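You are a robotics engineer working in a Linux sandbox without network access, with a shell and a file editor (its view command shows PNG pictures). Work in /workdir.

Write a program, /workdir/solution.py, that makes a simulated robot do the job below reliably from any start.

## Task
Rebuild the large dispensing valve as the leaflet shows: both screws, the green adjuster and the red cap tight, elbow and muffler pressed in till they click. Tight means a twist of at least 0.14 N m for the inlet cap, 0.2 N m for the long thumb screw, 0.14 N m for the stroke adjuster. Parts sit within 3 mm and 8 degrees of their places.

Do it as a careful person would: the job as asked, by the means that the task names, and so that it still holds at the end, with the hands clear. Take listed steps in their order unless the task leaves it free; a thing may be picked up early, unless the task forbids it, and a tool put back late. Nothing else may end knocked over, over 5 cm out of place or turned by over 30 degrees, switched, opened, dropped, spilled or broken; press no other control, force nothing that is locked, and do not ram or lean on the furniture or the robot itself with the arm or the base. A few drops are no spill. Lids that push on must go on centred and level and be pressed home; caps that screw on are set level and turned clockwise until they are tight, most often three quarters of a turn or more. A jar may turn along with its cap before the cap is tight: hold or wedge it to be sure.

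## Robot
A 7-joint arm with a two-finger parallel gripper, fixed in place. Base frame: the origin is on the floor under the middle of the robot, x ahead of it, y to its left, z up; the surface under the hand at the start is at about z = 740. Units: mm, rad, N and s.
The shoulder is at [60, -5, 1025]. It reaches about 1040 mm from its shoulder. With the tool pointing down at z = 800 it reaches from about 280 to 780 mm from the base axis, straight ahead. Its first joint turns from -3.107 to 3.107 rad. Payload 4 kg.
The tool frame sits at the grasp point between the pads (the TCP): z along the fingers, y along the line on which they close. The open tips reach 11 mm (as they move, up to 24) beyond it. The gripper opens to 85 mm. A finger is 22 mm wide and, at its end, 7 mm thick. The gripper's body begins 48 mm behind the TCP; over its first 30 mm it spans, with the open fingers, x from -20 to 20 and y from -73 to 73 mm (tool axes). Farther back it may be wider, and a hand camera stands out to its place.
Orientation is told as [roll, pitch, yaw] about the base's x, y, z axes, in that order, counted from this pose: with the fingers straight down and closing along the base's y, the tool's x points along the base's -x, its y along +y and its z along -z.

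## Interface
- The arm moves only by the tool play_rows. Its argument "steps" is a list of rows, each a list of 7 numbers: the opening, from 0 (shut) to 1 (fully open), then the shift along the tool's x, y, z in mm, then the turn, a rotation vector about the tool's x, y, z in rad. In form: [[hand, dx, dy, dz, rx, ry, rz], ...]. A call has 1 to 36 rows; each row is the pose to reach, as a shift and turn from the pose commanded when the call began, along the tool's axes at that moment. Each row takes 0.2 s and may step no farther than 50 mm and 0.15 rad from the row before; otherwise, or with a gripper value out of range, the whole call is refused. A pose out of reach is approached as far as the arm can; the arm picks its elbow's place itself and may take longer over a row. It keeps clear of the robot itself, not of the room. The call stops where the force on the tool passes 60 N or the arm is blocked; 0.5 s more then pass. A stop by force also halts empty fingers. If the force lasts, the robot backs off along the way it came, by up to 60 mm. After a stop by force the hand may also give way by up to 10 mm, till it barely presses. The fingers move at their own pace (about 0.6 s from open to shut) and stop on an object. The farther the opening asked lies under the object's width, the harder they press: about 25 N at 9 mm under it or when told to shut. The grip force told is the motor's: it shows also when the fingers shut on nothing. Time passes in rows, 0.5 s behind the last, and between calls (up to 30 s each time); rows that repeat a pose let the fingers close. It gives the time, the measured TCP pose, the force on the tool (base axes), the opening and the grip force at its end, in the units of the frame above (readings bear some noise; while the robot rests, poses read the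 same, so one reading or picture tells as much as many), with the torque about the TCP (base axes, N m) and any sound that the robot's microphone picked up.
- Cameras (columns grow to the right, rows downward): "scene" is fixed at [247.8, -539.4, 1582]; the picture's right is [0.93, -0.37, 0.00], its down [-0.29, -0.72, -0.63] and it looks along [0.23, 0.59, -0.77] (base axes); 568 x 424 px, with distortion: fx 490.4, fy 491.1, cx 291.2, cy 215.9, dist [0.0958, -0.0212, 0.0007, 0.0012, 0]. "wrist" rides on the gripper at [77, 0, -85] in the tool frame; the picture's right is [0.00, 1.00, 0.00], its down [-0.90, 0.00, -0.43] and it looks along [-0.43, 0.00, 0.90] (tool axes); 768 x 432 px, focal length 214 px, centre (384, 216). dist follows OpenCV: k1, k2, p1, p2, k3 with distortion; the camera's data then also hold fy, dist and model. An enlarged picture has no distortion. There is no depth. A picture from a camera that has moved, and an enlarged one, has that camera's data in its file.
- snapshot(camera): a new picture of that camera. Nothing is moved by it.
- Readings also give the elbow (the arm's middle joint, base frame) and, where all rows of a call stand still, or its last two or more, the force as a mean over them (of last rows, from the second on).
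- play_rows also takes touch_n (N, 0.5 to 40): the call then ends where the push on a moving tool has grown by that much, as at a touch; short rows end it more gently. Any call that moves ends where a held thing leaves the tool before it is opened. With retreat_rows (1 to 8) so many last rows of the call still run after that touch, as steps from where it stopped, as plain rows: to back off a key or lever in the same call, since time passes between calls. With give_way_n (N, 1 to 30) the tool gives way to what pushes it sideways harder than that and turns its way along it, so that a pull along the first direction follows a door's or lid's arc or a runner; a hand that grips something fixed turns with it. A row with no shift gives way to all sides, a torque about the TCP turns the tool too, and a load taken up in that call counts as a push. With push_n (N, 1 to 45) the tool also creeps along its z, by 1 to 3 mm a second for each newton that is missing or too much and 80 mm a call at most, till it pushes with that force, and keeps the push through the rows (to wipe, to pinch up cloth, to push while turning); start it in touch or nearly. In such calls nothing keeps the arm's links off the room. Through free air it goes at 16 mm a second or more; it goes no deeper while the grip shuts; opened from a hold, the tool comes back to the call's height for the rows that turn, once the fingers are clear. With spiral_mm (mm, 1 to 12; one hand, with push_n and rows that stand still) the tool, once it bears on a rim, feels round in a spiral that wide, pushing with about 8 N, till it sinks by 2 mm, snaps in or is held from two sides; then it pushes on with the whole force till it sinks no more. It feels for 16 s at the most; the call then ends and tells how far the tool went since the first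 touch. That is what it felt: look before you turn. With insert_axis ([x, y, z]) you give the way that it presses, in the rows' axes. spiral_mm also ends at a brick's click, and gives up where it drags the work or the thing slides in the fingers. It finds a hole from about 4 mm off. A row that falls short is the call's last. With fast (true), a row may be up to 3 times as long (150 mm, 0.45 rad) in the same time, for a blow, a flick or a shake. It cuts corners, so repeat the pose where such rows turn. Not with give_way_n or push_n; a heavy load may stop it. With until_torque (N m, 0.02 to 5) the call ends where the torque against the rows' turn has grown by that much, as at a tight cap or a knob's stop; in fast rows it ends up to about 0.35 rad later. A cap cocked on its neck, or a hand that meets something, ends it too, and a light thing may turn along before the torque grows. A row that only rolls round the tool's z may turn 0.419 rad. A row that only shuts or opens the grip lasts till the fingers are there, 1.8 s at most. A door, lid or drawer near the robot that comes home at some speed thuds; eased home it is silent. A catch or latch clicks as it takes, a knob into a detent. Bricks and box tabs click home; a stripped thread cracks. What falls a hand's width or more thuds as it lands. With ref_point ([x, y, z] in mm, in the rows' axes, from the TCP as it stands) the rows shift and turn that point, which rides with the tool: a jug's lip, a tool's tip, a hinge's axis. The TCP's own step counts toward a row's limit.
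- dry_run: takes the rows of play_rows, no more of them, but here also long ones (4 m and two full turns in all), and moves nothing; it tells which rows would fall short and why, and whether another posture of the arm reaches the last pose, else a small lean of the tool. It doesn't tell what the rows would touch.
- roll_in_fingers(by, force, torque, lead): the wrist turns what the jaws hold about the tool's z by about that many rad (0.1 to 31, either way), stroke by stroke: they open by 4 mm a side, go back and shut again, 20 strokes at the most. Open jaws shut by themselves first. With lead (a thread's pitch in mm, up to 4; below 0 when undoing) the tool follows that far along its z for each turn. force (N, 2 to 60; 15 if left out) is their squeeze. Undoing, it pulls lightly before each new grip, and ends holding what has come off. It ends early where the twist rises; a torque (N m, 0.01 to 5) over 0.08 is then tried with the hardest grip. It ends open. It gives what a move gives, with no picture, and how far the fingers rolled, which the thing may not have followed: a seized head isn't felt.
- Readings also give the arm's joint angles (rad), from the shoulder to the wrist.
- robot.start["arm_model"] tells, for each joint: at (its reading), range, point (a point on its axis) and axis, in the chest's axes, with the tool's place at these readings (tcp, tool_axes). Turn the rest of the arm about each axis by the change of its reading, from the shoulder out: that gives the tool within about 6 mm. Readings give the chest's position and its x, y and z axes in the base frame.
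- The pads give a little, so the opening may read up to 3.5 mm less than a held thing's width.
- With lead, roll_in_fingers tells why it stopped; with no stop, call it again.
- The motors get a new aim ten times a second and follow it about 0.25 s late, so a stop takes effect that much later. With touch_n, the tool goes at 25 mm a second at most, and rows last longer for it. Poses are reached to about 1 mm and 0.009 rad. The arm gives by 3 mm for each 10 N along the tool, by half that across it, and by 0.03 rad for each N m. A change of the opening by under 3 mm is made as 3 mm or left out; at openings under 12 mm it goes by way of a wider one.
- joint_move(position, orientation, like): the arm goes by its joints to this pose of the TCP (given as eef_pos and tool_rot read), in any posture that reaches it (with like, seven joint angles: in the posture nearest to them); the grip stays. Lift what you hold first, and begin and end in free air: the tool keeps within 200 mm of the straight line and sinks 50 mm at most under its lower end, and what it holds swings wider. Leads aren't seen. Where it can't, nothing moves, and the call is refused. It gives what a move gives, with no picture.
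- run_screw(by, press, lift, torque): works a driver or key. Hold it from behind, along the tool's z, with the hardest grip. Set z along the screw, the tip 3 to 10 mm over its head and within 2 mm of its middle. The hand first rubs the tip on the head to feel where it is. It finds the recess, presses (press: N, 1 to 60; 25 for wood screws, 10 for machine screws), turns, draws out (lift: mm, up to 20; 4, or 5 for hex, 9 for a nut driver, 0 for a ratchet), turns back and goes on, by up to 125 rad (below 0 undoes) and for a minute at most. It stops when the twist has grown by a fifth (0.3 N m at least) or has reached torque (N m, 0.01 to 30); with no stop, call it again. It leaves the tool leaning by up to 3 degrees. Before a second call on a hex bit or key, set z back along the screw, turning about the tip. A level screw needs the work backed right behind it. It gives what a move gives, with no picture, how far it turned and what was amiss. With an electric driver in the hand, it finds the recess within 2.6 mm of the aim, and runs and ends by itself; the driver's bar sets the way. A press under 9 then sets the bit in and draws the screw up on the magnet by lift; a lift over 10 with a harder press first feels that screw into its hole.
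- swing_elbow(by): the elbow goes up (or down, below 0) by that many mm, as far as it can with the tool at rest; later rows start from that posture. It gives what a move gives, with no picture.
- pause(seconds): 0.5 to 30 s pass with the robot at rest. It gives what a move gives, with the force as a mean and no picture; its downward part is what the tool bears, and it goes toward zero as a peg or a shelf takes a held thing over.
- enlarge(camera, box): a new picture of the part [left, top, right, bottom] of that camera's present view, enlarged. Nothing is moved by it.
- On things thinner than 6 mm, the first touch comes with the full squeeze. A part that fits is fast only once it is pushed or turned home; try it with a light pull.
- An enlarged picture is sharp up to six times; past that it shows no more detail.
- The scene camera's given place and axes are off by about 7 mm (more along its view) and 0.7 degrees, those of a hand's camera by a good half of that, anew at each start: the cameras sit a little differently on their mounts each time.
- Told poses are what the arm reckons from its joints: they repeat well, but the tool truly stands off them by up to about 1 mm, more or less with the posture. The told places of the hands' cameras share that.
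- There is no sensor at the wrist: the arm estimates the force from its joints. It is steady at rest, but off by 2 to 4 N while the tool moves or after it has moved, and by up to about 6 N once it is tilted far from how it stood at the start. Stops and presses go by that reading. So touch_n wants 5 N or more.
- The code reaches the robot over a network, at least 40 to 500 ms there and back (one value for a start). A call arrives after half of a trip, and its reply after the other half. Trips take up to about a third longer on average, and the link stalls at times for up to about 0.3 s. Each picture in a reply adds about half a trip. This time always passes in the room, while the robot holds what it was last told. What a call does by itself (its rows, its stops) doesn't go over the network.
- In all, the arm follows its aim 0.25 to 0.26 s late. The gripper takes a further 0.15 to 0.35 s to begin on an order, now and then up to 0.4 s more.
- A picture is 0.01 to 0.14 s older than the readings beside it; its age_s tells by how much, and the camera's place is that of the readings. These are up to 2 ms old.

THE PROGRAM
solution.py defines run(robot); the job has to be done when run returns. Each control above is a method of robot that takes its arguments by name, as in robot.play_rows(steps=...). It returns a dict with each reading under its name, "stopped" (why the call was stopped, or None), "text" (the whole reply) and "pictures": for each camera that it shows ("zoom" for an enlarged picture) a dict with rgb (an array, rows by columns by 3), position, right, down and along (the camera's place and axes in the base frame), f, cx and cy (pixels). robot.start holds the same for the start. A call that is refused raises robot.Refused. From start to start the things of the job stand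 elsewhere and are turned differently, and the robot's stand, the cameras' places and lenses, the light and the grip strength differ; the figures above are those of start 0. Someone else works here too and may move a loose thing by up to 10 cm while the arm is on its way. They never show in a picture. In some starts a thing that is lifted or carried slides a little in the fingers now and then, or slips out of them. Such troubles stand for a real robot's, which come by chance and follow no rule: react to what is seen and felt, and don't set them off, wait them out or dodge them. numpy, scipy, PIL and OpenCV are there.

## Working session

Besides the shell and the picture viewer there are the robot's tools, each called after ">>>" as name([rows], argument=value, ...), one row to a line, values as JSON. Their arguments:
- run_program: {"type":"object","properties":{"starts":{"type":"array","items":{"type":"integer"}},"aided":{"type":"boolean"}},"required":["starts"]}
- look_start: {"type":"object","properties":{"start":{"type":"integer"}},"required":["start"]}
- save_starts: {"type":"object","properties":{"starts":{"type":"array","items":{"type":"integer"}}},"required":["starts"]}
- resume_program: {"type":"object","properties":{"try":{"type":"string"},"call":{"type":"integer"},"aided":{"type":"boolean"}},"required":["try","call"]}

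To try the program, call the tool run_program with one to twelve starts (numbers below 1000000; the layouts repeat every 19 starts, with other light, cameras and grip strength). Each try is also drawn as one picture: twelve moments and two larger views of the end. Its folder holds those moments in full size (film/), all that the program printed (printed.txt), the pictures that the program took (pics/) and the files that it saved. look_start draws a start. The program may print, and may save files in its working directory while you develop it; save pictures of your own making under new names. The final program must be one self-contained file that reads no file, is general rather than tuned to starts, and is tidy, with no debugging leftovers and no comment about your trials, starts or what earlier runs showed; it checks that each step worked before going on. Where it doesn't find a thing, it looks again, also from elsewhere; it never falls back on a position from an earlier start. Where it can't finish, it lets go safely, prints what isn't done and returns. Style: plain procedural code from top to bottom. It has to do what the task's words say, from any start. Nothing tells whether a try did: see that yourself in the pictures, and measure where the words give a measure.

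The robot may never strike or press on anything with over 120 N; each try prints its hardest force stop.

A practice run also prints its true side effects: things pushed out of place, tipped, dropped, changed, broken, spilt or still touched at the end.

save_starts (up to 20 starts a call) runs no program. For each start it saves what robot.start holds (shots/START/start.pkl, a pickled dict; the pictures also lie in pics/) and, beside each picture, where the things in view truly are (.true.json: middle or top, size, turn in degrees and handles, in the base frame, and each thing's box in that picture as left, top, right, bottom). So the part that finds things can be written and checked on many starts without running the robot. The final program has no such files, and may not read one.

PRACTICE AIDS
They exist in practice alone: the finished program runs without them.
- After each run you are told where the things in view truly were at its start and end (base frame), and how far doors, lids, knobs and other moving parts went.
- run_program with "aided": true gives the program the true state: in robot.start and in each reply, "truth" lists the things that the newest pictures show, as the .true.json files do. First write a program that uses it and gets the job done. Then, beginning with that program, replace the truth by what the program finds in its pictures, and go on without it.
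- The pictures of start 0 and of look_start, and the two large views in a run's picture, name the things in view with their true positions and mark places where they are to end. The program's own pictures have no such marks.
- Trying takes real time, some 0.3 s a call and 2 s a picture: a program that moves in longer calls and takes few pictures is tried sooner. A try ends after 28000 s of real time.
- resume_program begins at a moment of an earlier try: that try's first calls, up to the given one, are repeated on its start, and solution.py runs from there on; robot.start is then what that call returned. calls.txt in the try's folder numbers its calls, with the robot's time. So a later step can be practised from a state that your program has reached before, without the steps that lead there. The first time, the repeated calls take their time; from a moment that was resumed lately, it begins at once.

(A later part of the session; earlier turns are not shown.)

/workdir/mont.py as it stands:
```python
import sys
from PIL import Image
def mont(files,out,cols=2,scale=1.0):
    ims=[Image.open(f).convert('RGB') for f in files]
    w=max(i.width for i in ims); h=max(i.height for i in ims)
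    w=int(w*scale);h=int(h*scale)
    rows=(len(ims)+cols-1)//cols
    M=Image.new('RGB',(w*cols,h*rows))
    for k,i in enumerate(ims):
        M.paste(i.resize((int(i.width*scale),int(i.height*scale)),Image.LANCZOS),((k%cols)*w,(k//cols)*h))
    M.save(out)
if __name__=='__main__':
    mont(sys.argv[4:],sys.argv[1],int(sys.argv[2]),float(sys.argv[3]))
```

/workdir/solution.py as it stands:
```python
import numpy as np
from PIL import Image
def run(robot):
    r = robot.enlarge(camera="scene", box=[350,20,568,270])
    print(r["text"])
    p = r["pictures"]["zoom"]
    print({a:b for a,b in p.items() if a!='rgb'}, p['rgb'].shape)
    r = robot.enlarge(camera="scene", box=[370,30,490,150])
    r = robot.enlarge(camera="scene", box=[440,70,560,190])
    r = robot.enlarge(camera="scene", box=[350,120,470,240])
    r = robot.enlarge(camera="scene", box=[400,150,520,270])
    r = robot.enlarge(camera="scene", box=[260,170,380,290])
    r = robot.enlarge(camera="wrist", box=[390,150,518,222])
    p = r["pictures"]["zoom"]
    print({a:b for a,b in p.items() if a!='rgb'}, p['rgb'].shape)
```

View /workdir/v/a.png

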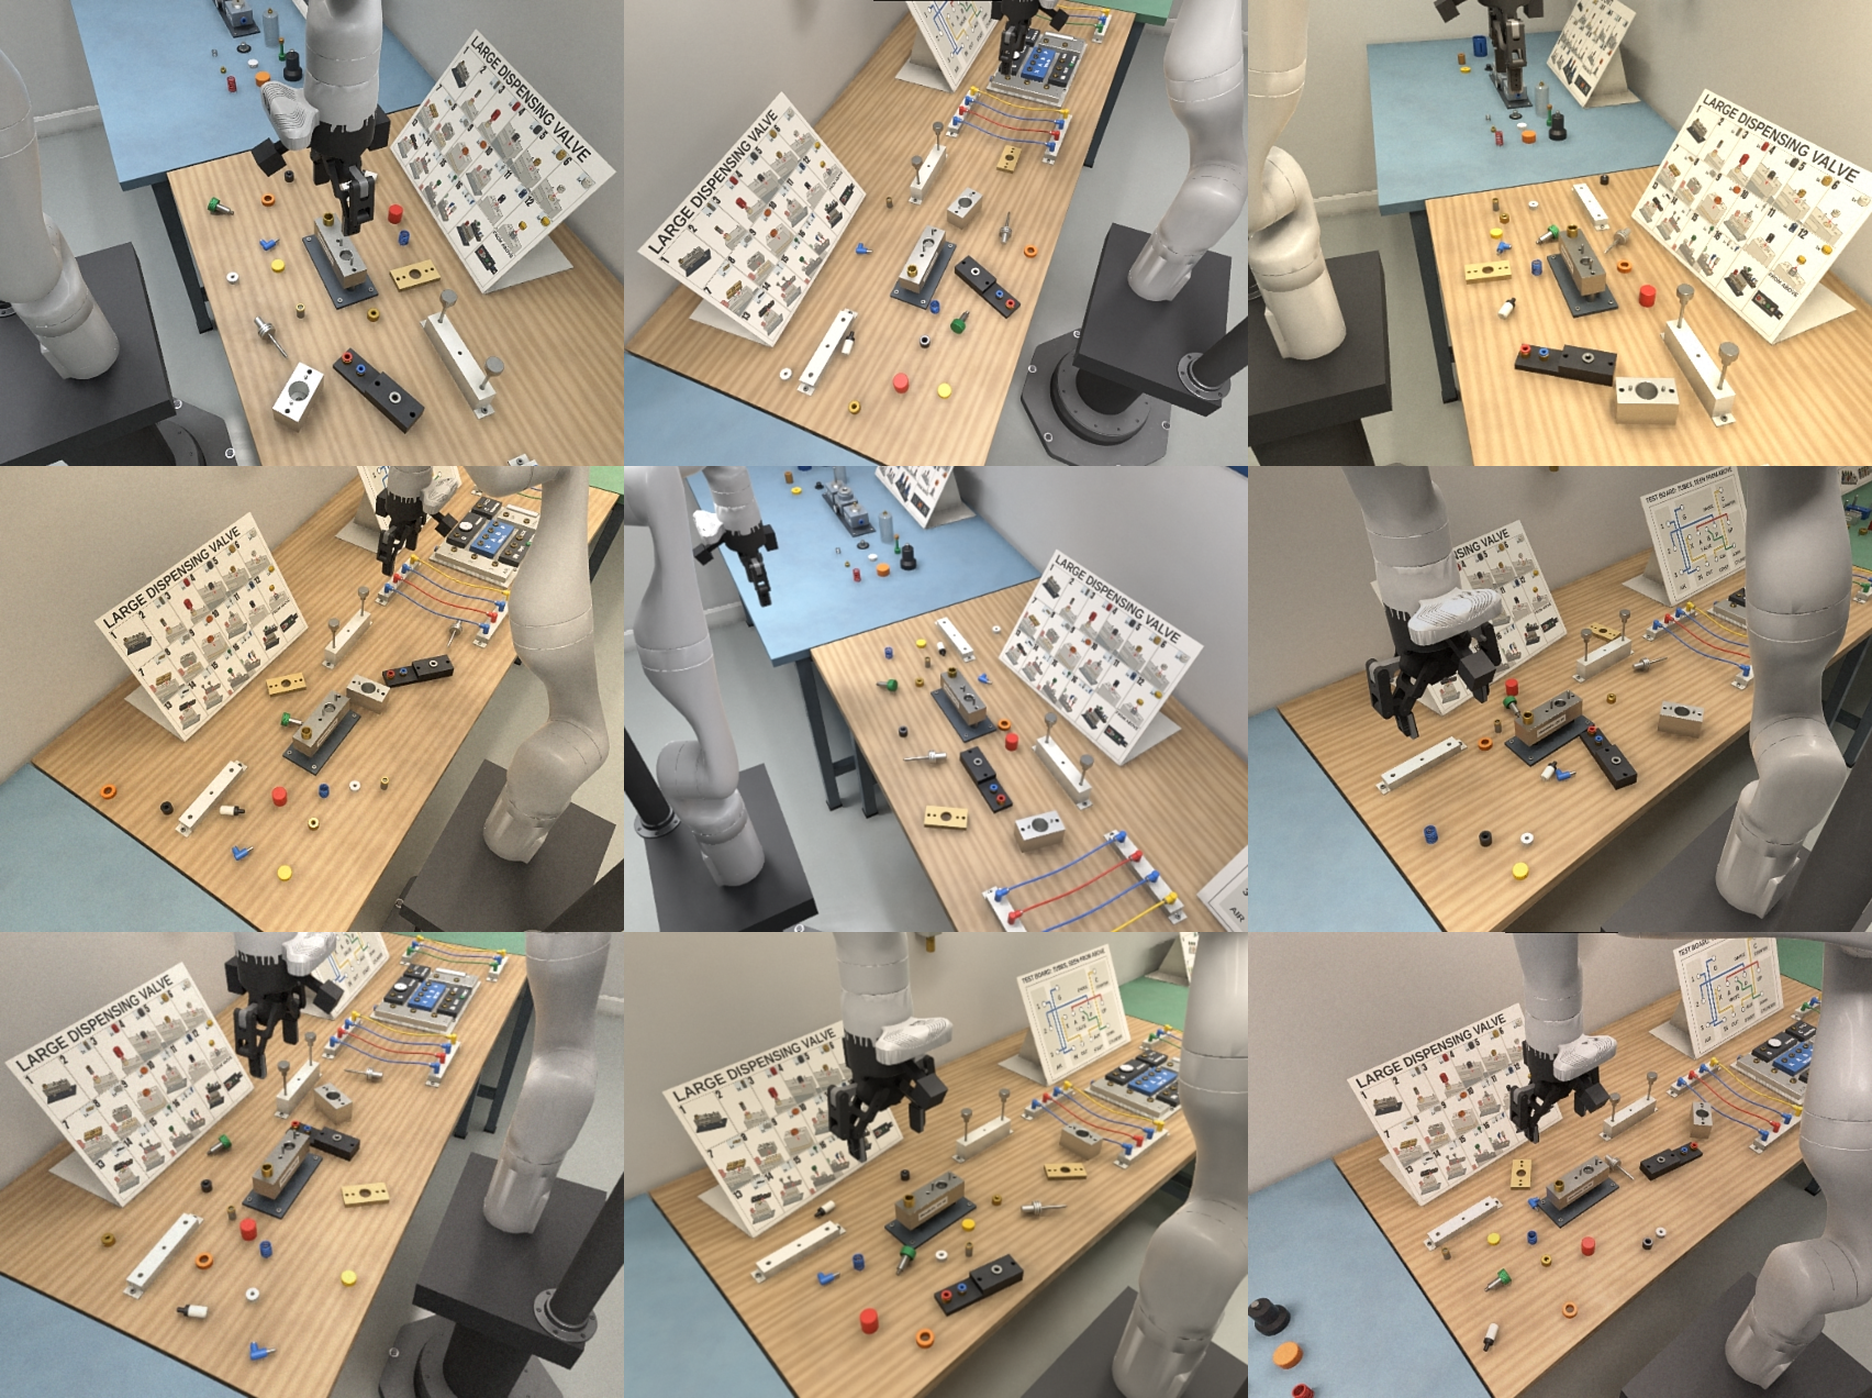

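View /workdir/v/b.png

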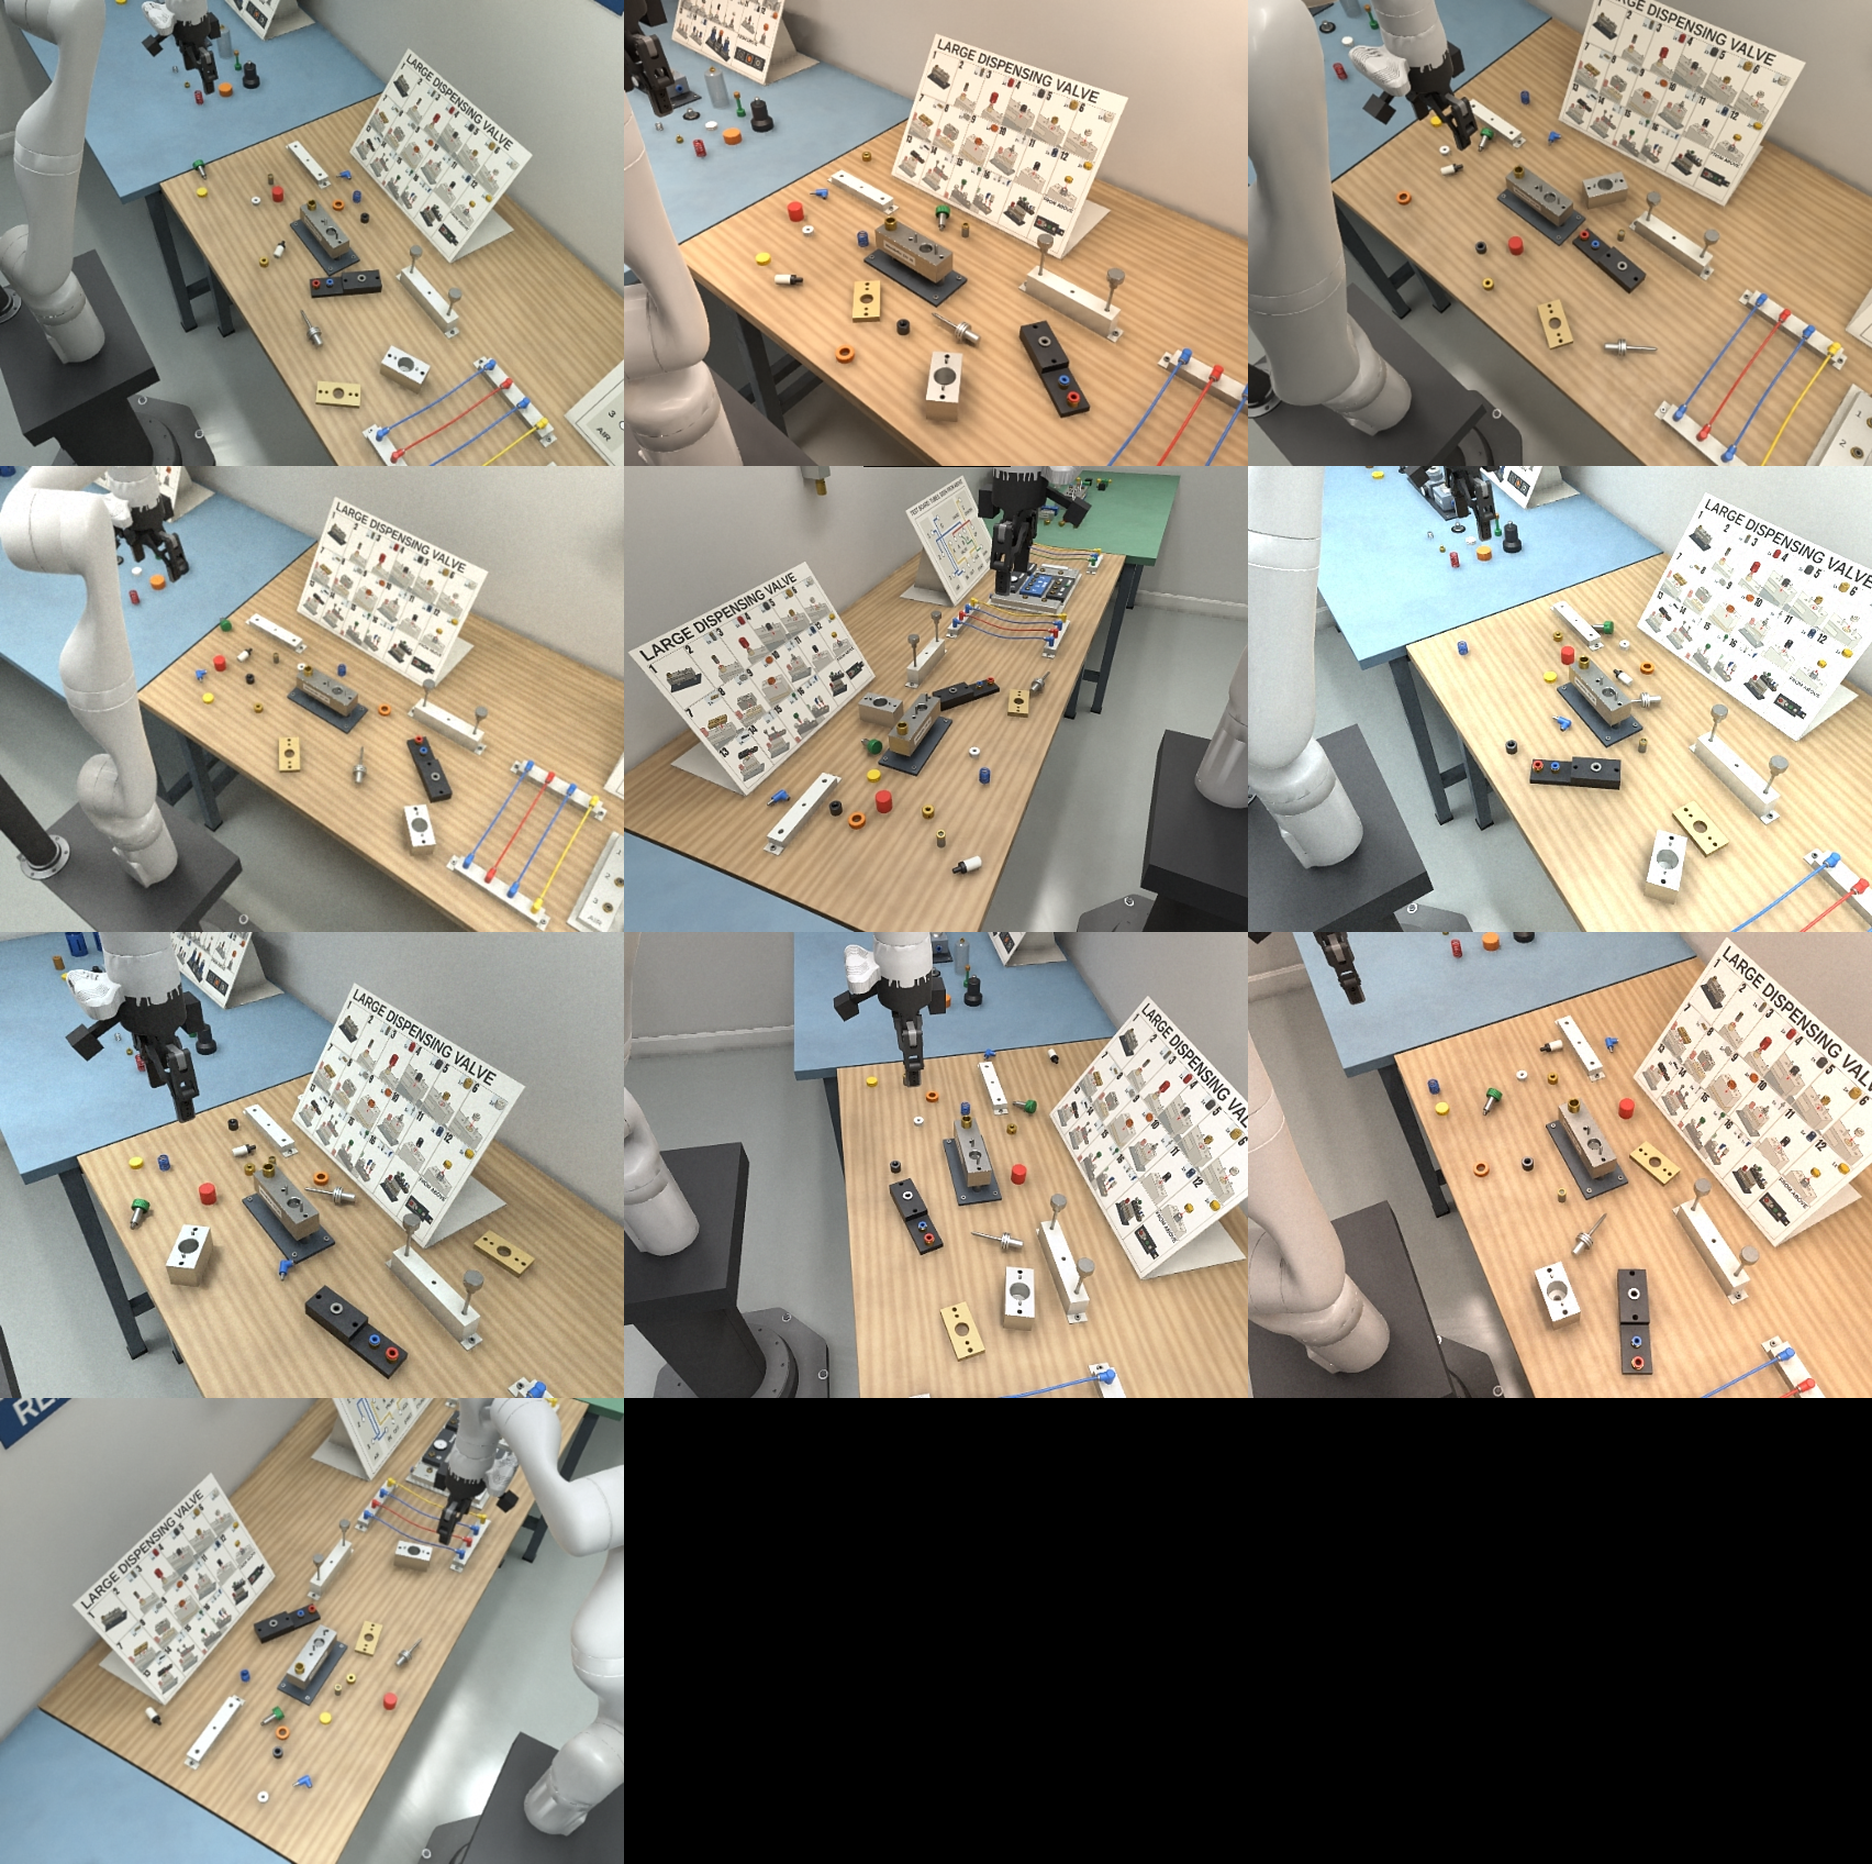

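```bash
cd /workdir; cat > lib0.py <<'EOF'
import numpy as np, math
from scipy.spatial.transform import Rotation as Rot
R0=np.diag([-1.,1.,-1.])
def rot_of(rpy): return Rot.from_euler('xyz',rpy).as_matrix()@R0
def Rz(a): return Rot.from_rotvec([0,0,a]).as_matrix()
def Ry(a): return Rot.from_rotvec([0,a,0]).as_matrix()
def Rx(a): return Rot.from_rotvec([a,0,0]).as_matrix()
class S: pass
def init(robot):
    S.robot=robot; S.r=robot.start; S.hand=1.0
def pose(): return np.array(S.r['eef_pos']),rot_of(S.r['tool_rot'])
def go(p,R,hand=None,step=40,rstep=0.14,hold=1,**kw):
    if hand is not None: S.hand=hand
    while True:
        p0,Ra=pose()
        d=Ra.T@(np.array(p,float)-p0); w=Rot.from_matrix(Ra.T@R).as_rotvec()
        n=max(1,int(math.ceil(max(np.linalg.norm(d)/step,np.linalg.norm(w)/rstep))))
        rows=[[S.hand,*(d*k/n),*(w*k/n)] for k in range(1,n+1)]
        rows+= [rows[-1]]*hold
        S.r=S.robot.play_rows(steps=[[float(x) for x in r] for r in rows[:36]],**kw)
        if len(rows)<=36 or S.r['stopped']: return S.r
CAM=np.array([77,0,-85.])
def look_at(pt,dist,R,axis=None,**kw):
    a=np.array([-0.4308,0,0.9025]) if axis is None else np.array(axis)
    return go(np.array(pt)-R@(CAM+a*dist),R,**kw)
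def proj(pic,P):
    d=np.array(P)-pic['position']
    z=d@pic['along']
    return np.array([pic['cx']+pic['f']*(d@pic['right'])/z,pic['cy']+pic['f']*(d@pic['down'])/z])
def zoom_at(P,k):
    pic=S.r['pictures']['wrist']
    u,v=proj(pic,P); w=384/k;h=216/k
    u=min(max(u,w),768-w); v=min(max(v,h),432-h)
    return S.robot.enlarge(camera='wrist',box=[float(u-w),float(v-h),float(u+w),float(v+h)])
EOF
cat > t1.py <<'EOF'
def run(robot):
    init(robot)
    r=go([560,50,1100],Ry(-0.5)@R0)
    print(r['text']); print(r.keys(), r['pictures'].keys())
    r=go([640,50,1040],Ry(-0.75)@R0)
    print(r['text'])
    for x in (230,340,450):
        for y in (60,140,220):
            robot.enlarge(camera='wrist',box=[x-20,y-10,x+140,y+80])
EOF
cat lib0.py t1.py > solution.py
```

```text
(no output)
```

>>> run_program(starts=[0])

```text
start 0: the program ran to its end; ended at 6 s after 11 calls; force stops 0; side effects: none; picture: runs/003_start0/film.png
truly, at the start (base frame, mm): carbide seat middle [512.0, 265.0, 749.0], turned -171.0 degrees; lantern ring middle [531.0, -117.0, 747.0], turned -157.0 degrees; stem packing middle [322.0, 54.0, 746.0], turned 122.0 degrees; isolator plate middle [641.0, -68.0, 746.0], turned -3.0 degrees; air cylinder middle [353.0, -213.0, 767.0], turned 40.0 degrees; buffer ring middle [447.0, 218.0, 746.0], turned 150.0 degrees; closing spring middle [662.0, 16.0, 753.0], turned -165.0 degrees; spring cup middle [409.0, 49.0, 745.0], turned -129.0 degrees; cylinder cover middle [476.0, -241.0, 755.0], turned 113.0 degrees; inlet strainer middle [412.0, -65.0, 754.0], turned 67.0 degrees; needle piston middle [348.0, -96.0, 754.0], turned -165.0 degrees; inlet cap middle [674.0, 77.0, 755.0], turned 119.0 degrees; long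 thumb screw middle [618.0, -188.0, 803.0], turned -90.0 degrees; long thumb screw middle [618.0, -312.0, 803.0], turned -90.0 degrees; stroke adjuster middle [350.0, 227.0, 751.0], turned -41.0 degrees; air elbow middle [414.0, 110.0, 746.0], turned 109.0 degrees
truly, at the end (base frame, mm): carbide seat middle [512.0, 265.0, 749.0], turned -171.0 degrees; lantern ring middle [531.0, -117.0, 747.0], turned -157.0 degrees; stem packing middle [322.0, 54.0, 746.0], turned 122.0 degrees; isolator plate middle [641.0, -68.0, 746.0], turned -3.0 degrees; air cylinder middle [353.0, -213.0, 767.0], turned 40.0 degrees; buffer ring middle [447.0, 218.0, 746.0], turned 150.0 degrees; closing spring middle [662.0, 16.0, 753.0], turned -165.0 degrees; spring cup middle [409.0, 49.0, 745.0], turned -129.0 degrees; cylinder cover middle [476.0, -241.0, 755.0], turned 113.0 degrees; inlet strainer middle [412.0, -65.0, 754.0], turned 67.0 degrees; needle piston middle [348.0, -96.0, 754.0], turned -165.0 degrees; inlet cap middle [674.0, 77.0, 755.0], turned 119.0 degrees; long thumb screw middle [618.0, -188.0, 803.0], turned -90.0 degrees; long thumb screw middle [618.0, -312.0, 803.0], turned -90.0 degrees; stroke adjuster middle [350.0, 227.0, 751.0], turned -41.0 degrees; air elbow middle [414.0, 110.0, 746.0], turned 109.0 degrees
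time_s: 2.5
eef_pos: [560.7, 49.8, 1099.3]
tool_rot: [0.002, -0.494, -0.002]
contact_force: [0.9, -2.2, -0.8]
ft_torque: [0.26, -0.1, -0.05]
gripper_width: 85.3
finger_force: 0.1
joint angles: [1.058, 0.176, 1.101, 1.702, -0.206, 0.869, -3.053]
elbow: [107.0, 65.1, 1438.1]
joints allow a turn about the tool's z of: [0.698, -6.283]
chest position: [-0.0, -0.2, 1024.9]
chest axes: [[1.0, 0.0, 0.0], [0.0, 1.0, 0.0], [0.0, 0.0, 1.0]]
dict_keys(['stopped', 'text', 'time_s', 'eef_pos', 'tool_rot', 'contact_force', 'ft_torque', 'gripper_width', 'finger_force', 'joint angles', 'elbow', "joints allow a turn about the tool's z of", 'chest position', 'chest axes', 'pictures']) dict_keys([])
time_s: 3.9
eef_pos: [639.3, 50.1, 1040.1]
tool_rot: [-0.009, -0.753, 0.007]
contact_force: [0.2, -2.7, -1.0]
ft_torque: [0.24, -0.19, 0.02]
gripper_width: 85.3
finger_force: 0.1
joint angles: [0.801, 0.312, 0.857, 1.899, -0.63, 0.325, -2.67]
elbow: [159.2, 90.8, 1424.0]
joints allow a turn about the tool's z of: [0.873, -6.283]
chest position: [-0.0, -0.2, 1024.9]
chest axes: [[1.0, 0.0, 0.0], [0.0, 1.0, 0.0], [0.0, 0.0, 1.0]]
```

```bash
cd /workdir; ls runs/003_start0/pics; python3 mont.py v/a.png 3 0.8 runs/003_start0/pics/00{1,4,7,2,5,8,3,6,9}_zoom.png
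```

```text
000_scene.json
000_scene.png
000_wrist.json
000_wrist.png
003_zoom.json
003_zoom.png
004_zoom.json
004_zoom.png
005_zoom.json
005_zoom.png
006_zoom.json
006_zoom.png
007_zoom.json
007_zoom.png
009_zoom.json
009_zoom.png
010_zoom.json
010_zoom.png
011_zoom.json
011_zoom.png
012_zoom.json
012_zoom.pngTraceback (most recent call last):
  File "/workdir/mont.py", line 13, in <module>
    mont(sys.argv[4:],sys.argv[1],int(sys.argv[2]),float(sys.argv[3]))
    ~~~~^^^^^^^^^^^^^^^^^^^^^^^^^^^^^^^^^^^^^^^^^^^^^^^^^^^^^^^^^^^^^^
  File "/workdir/mont.py", line 4, in mont
    ims=[Image.open(f).convert('RGB') for f in files]
         ~~~~~~~~~~^^^
    fp = builtins.open(filename, "rb")
FileNotFoundError: [Errno 2] No such file or directory: 'runs/003_start0/pics/001_zoom.png'
```

View /workdir/v/a.png

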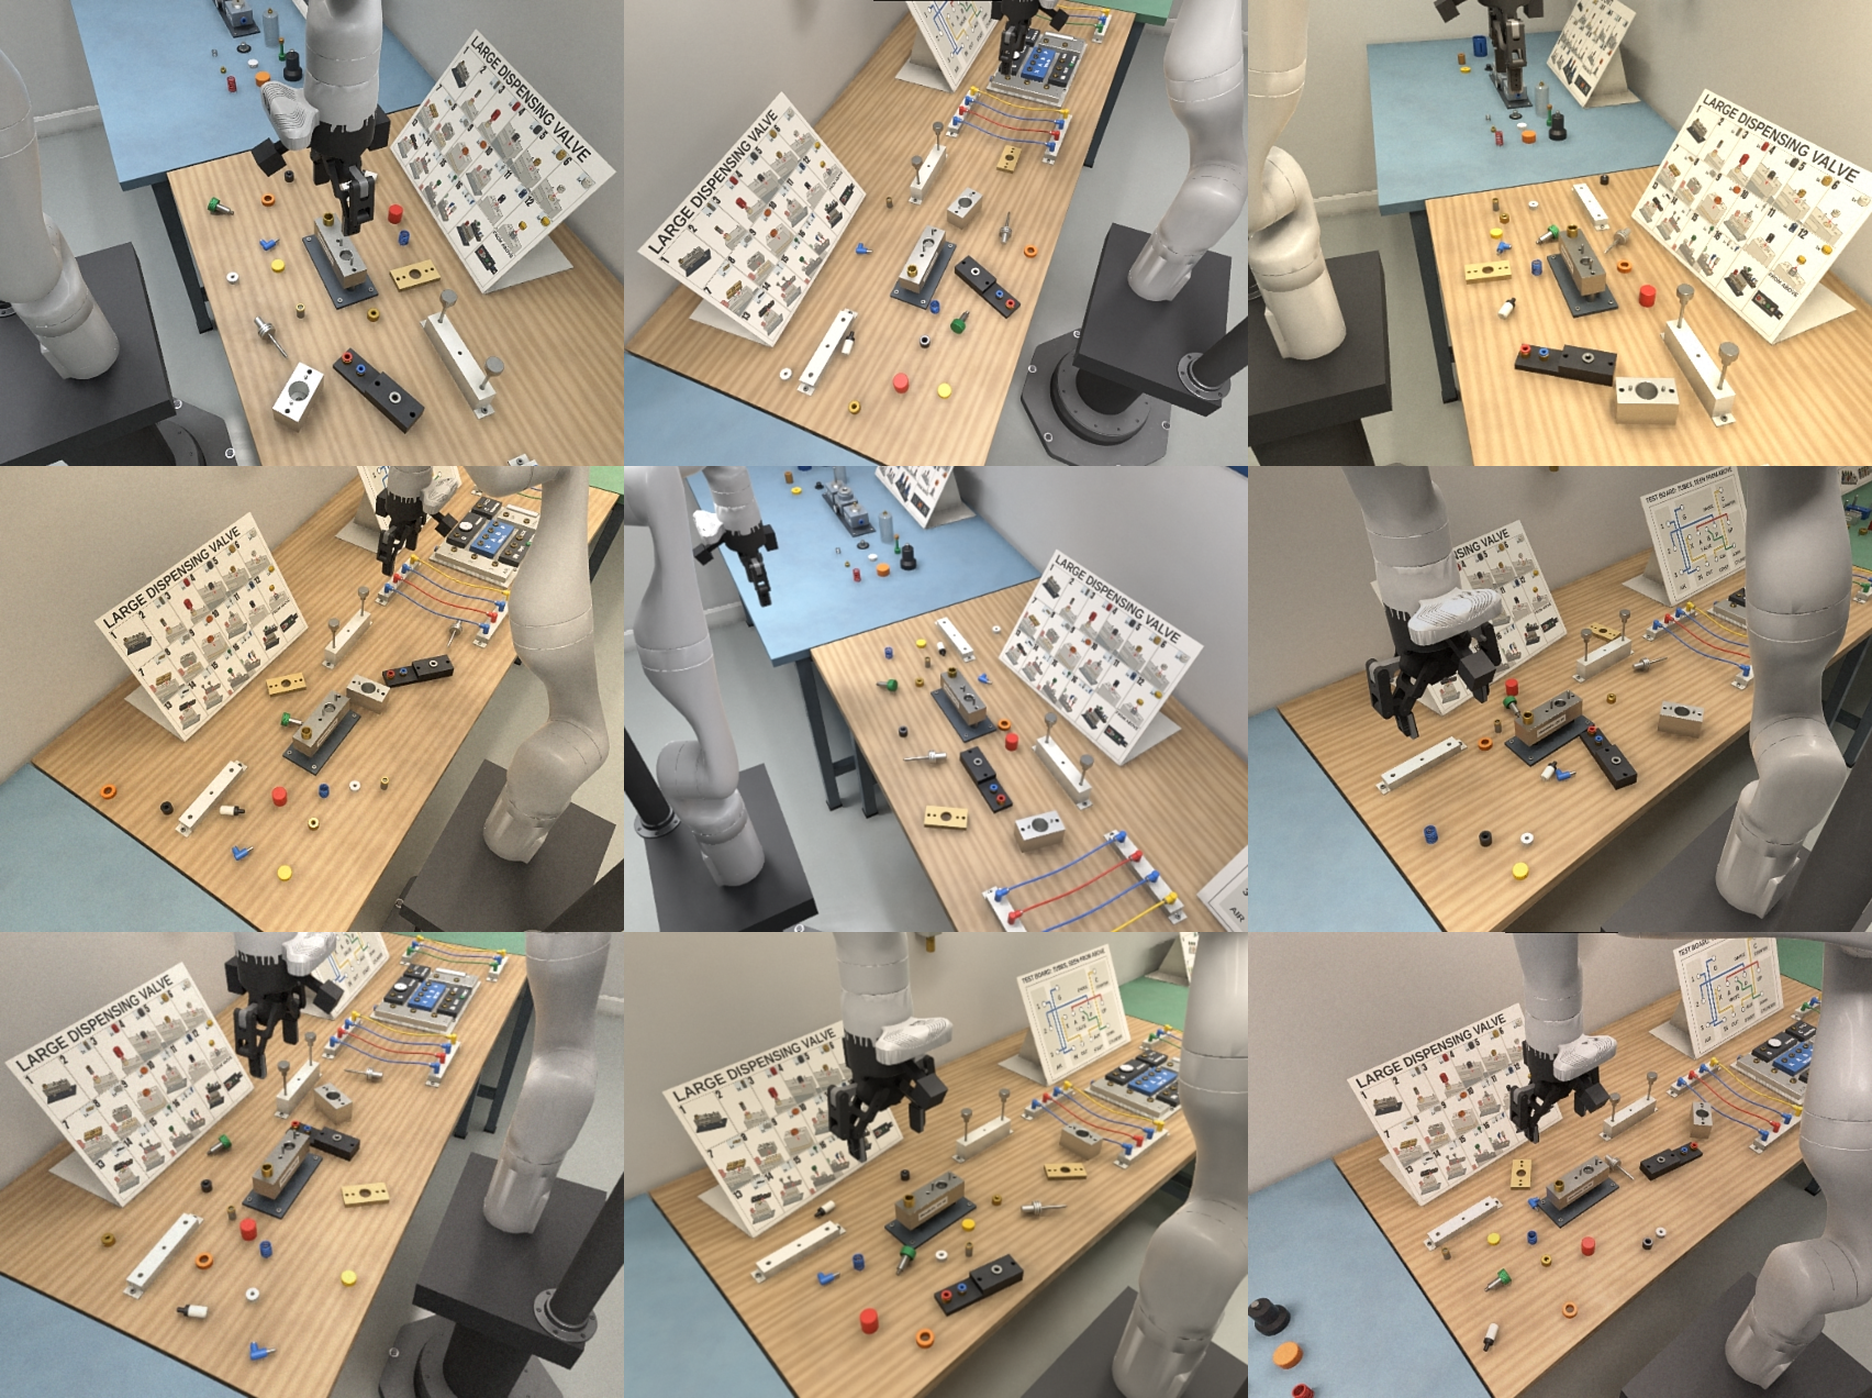

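```bash
cd /workdir; python3 - <<'EOF'
from PIL import Image
import glob
fs=sorted(glob.glob('runs/003_start0/pics/*zoom.png'))
import numpy as np
# stitch: boxes 160x90 at 4.8x
M=Image.new('RGB',(int(380*4.8),int(250*4.8)))
k=0
for x in (230,340,450):
    for y in (60,140,220):
        M.paste(Image.open(fs[k]),(int((x-230)*4.8),int((y-60)*4.8))); k+=1
M.rotate(180).save('v/a.png')
EOF
```

```text
(no output)
```

View /workdir/v/a.png

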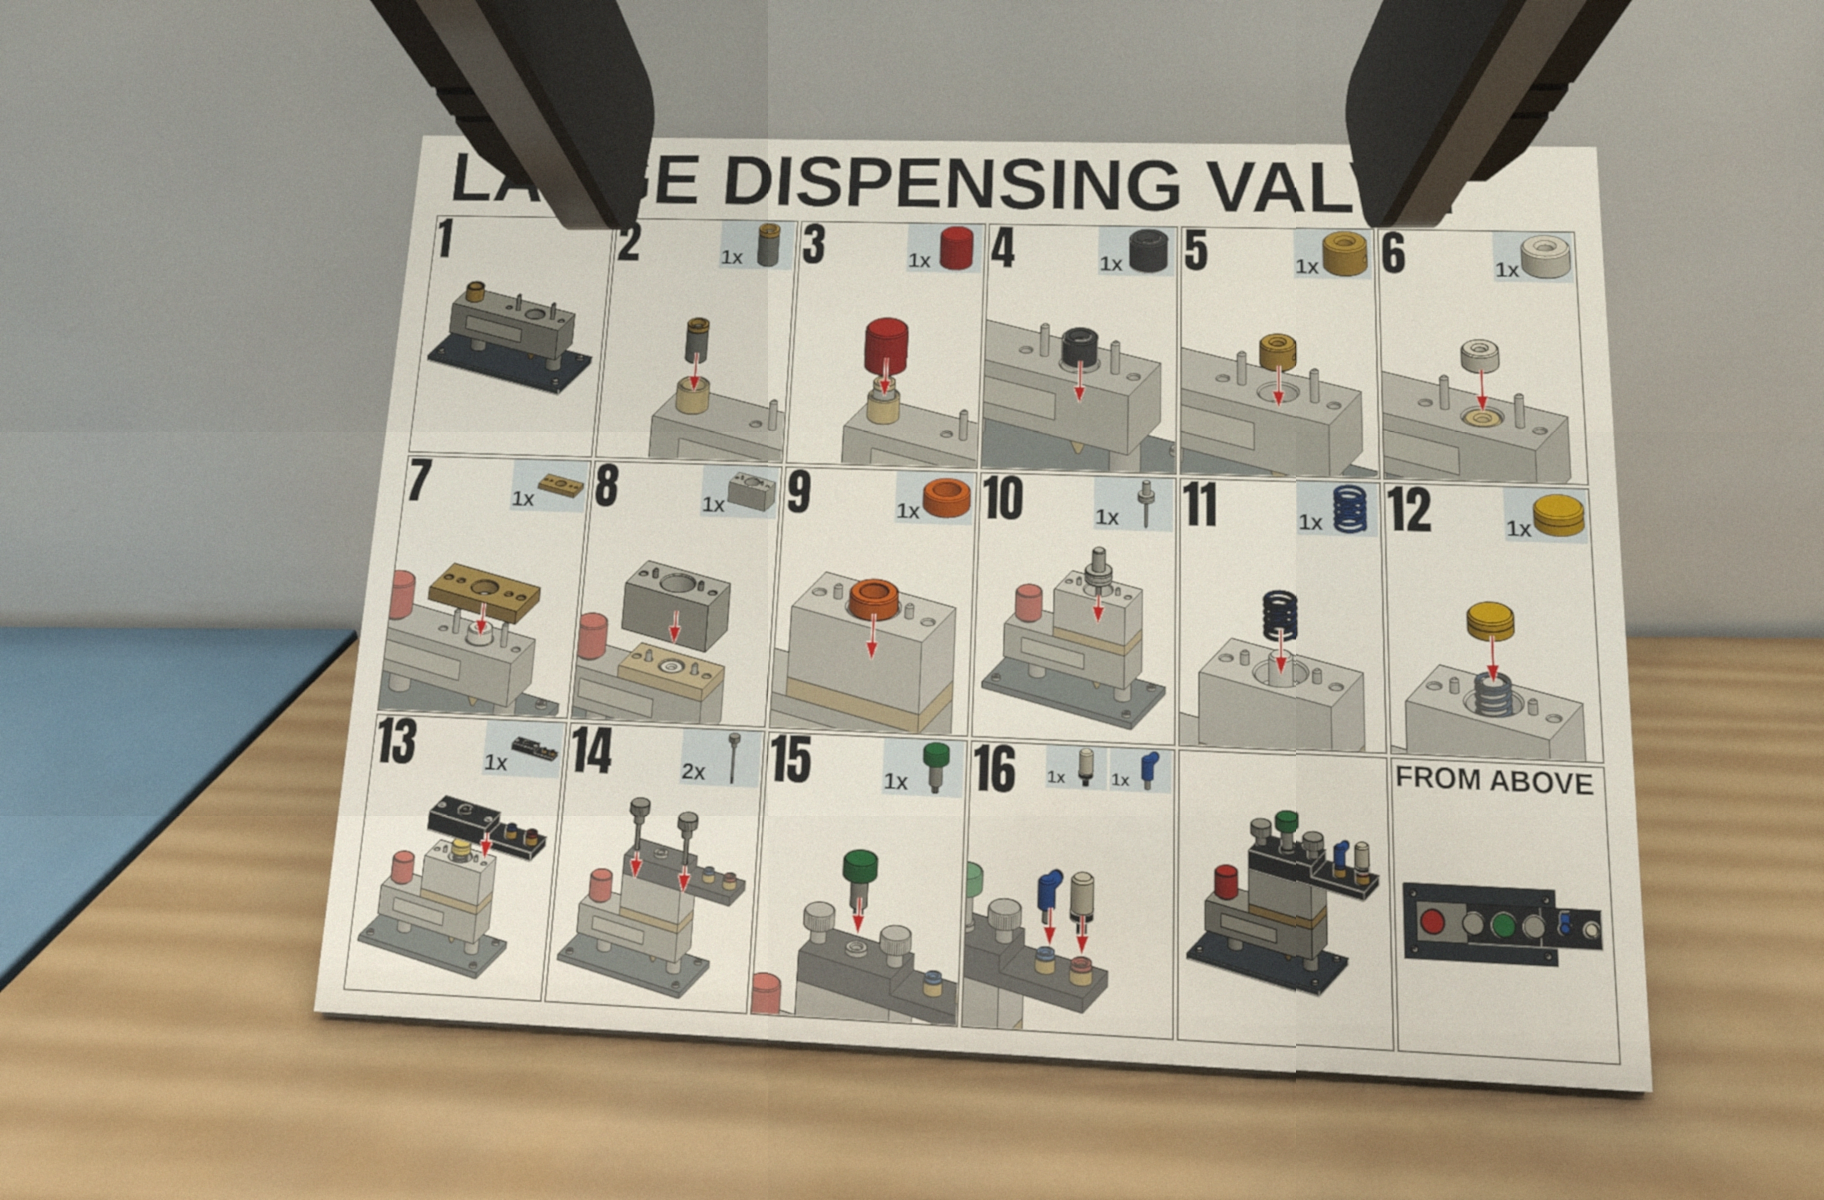

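```bash
cd /workdir; cat >> lib0.py <<'EOF'
CR=np.array([[0,1,0],[-0.9025,0,-0.4308],[-0.4308,0,0.9025]]).T
def cam():
    p,R=pose(); A=R@CR
    return dict(position=p+R@CAM,right=A[:,0],down=A[:,1],along=A[:,2],f=214.2,cx=384,cy=216)
def zoom_at(P,k):
    u,v=proj(cam(),P); w=384/k;h=216/k
    u=min(max(u,w),768-w); v=min(max(v,h),432-h)
    return S.robot.enlarge(camera='wrist',box=[float(u-w),float(v-h),float(u+w),float(v+h)])['pictures']['zoom']
import pickle
def save(name,pic,**kw):
    pickle.dump(dict(pic=pic,eef=S.r['eef_pos'],rot=S.r['tool_rot'],q=S.r['joint angles'],**kw),open(name+'.pkl','wb'))
EOF
cat > t1.py <<'EOF'
def run(robot):
    init(robot)
    T={t['name']:t for t in robot.start['truth']}
    print(robot.start['truth'][0], len(robot.start['truth']), list(T))
    r=go([680,-20,980],Ry(-0.7)@R0)
    save('leaf0',zoom_at([775,-80,790],5))
    save('leaf1',zoom_at([775,-20,790],5))
    go([560,50,1050],R0)
    for y in (250,0,-250):
        go([560,y,1000],R0)
        r=robot.snapshot(camera='wrist')
        save('ov%d'%y,r['pictures']['wrist']); print([t['name'] for t in r['truth']])
    T['muffler']={'centre':[640,170,750]}
    for n,t in sorted(T.items(),key=lambda a:a[1]['centre'][1]):
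        c=np.array(t['centre'])
        big=max(t.get('size',[50]))
        go([c[0]+20,c[1],900],R0)
        save(n.replace(' ','_'),zoom_at(c,6 if big<60 else 3.5))
EOF
cat lib0.py t1.py > solution.py
```

```text
(no output)
```

>>> run_program(starts=[0], aided=true)

```text
start 0: the program ran to its end; ended at 48 s after 42 calls; force stops 0; side effects: none; picture: runs/004_start0/film.png
truly, at the start (base frame, mm): carbide seat middle [512.0, 265.0, 749.0], turned -171.0 degrees; lantern ring middle [531.0, -117.0, 747.0], turned -157.0 degrees; stem packing middle [322.0, 54.0, 746.0], turned 122.0 degrees; isolator plate middle [641.0, -68.0, 746.0], turned -3.0 degrees; air cylinder middle [353.0, -213.0, 767.0], turned 40.0 degrees; buffer ring middle [447.0, 218.0, 746.0], turned 150.0 degrees; closing spring middle [662.0, 16.0, 753.0], turned -165.0 degrees; spring cup middle [409.0, 49.0, 745.0], turned -129.0 degrees; cylinder cover middle [476.0, -241.0, 755.0], turned 113.0 degrees; inlet strainer middle [412.0, -65.0, 754.0], turned 67.0 degrees; needle piston middle [348.0, -96.0, 754.0], turned -165.0 degrees; inlet cap middle [674.0, 77.0, 755.0], turned 119.0 degrees; long thumb screw middle [618.0, -188.0, 803.0], turned -90.0 degrees; long thumb screw middle [618.0, -312.0, 803.0], turned -90.0 degrees; stroke adjuster middle [350.0, 227.0, 751.0], turned -41.0 degrees; air elbow middle [414.0, 110.0, 746.0], turned 109.0 degrees
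truly, at the end (base frame, mm): carbide seat middle [512.0, 265.0, 749.0], turned -171.0 degrees; lantern ring middle [531.0, -117.0, 747.0], turned -157.0 degrees; stem packing middle [322.0, 54.0, 746.0], turned 122.0 degrees; isolator plate middle [641.0, -68.0, 746.0], turned -3.0 degrees; air cylinder middle [353.0, -213.0, 767.0], turned 40.0 degrees; buffer ring middle [447.0, 218.0, 746.0], turned 150.0 degrees; closing spring middle [662.0, 16.0, 753.0], turned -165.0 degrees; spring cup middle [409.0, 49.0, 745.0], turned -129.0 degrees; cylinder cover middle [476.0, -241.0, 755.0], turned 113.0 degrees; inlet strainer middle [412.0, -65.0, 754.0], turned 67.0 degrees; needle piston middle [348.0, -96.0, 754.0], turned -165.0 degrees; inlet cap middle [674.0, 77.0, 755.0], turned 119.0 degrees; long thumb screw middle [618.0, -188.0, 803.0], turned -90.0 degrees; long thumb screw middle [618.0, -312.0, 803.0], turned -90.0 degrees; stroke adjuster middle [350.0, 227.0, 751.0], turned -41.0 degrees; air elbow middle [414.0, 110.0, 746.0], turned 109.0 degrees
{'name': 'carbide seat', 'centre': [512.0, 265.0, 749.0], 'size': [21.0, 21.0, 18.0], 'yaw': -171.0, 'tilt': 0, 'foot_top_z': [740.0, 758.0]} 16 ['carbide seat', 'lantern ring', 'stem packing', 'isolator plate', 'air cylinder', 'buffer ring', 'closing spring', 'spring cup', 'cylinder cover', 'inlet strainer', 'needle piston', 'inlet cap', 'long thumb screw', 'stroke adjuster', 'air elbow']
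['carbide seat', 'lantern ring', 'stem packing', 'isolator plate', 'air cylinder', 'buffer ring', 'closing spring', 'spring cup', 'cylinder cover', 'inlet strainer', 'needle piston', 'inlet cap', 'long thumb screw', 'long thumb screw', 'stroke adjuster', 'air elbow']
['carbide seat', 'lantern ring', 'stem packing', 'isolator plate', 'air cylinder', 'buffer ring', 'closing spring', 'spring cup', 'cylinder cover', 'inlet strainer', 'needle piston', 'inlet cap', 'long thumb screw', 'long thumb screw', 'stroke adjuster', 'air elbow']
['carbide seat', 'lantern ring', 'stem packing', 'isolator plate', 'air cylinder', 'buffer ring', 'closing spring', 'spring cup', 'cylinder cover', 'inlet strainer', 'needle piston', 'inlet cap', 'long thumb screw', 'long thumb screw', 'stroke adjuster', 'air elbow']
```

```bash
cd /workdir; ls runs/004_start0; python3 - <<'EOF'
from PIL import Image
import glob,pickle,os
d='runs/004_start0/'
fs=glob.glob(d+'**/*.pkl',recursive=True); print(len(fs),fs[:2])
d=os.path.dirname(fs[0])+'/'
def L(n): return Image.fromarray(pickle.load(open(d+n+'.pkl','rb'))['pic']['rgb'])
M=Image.new('RGB',(1536,864))
for k,n in enumerate(['leaf0','leaf1','ov250','ov0']): M.paste(L(n).rotate(180),((k%2)*768,(k//2)*432))
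M.save('v/a.png')
names=['carbide_seat','lantern_ring','stem_packing','buffer_ring','closing_spring','spring_cup','inlet_strainer','inlet_cap']
M=Image.new('RGB',(1600,800))
for k,n in enumerate(names): M.paste(L(n).crop((184,16,584,416)).rotate(180),((k%4)*400,(k//4)*400))
M.save('v/b.png')
names=['isolator_plate','air_cylinder','cylinder_cover','needle_piston','stroke_adjuster','air_elbow','muffler','long_thumb_screw']
M=Image.new('RGB',(1536,1728))
for k,n in enumerate(names): M.paste(L(n).rotate(180),((k%2)*768,(k//2)*432))
M.save('v/c.png')
EOF
```

```text
air_cylinder.pkl
air_elbow.pkl
buffer_ring.pkl
calls.txt
carbide_seat.pkl
closing_spring.pkl
cylinder_cover.pkl
film
film.png
inlet_cap.pkl
inlet_strainer.pkl
isolator_plate.pkl
lantern_ring.pkl
leaf0.pkl
leaf1.pkl
long_thumb_screw.pkl
muffler.pkl
needle_piston.pkl
ov-250.pkl
ov0.pkl
ov250.pkl
pics
printed.txt
solution.py
spring_cup.pkl
stem_packing.pkl
stroke_adjuster.pkl
21 ['runs/004_start0/inlet_cap.pkl', 'runs/004_start0/muffler.pkl']
```

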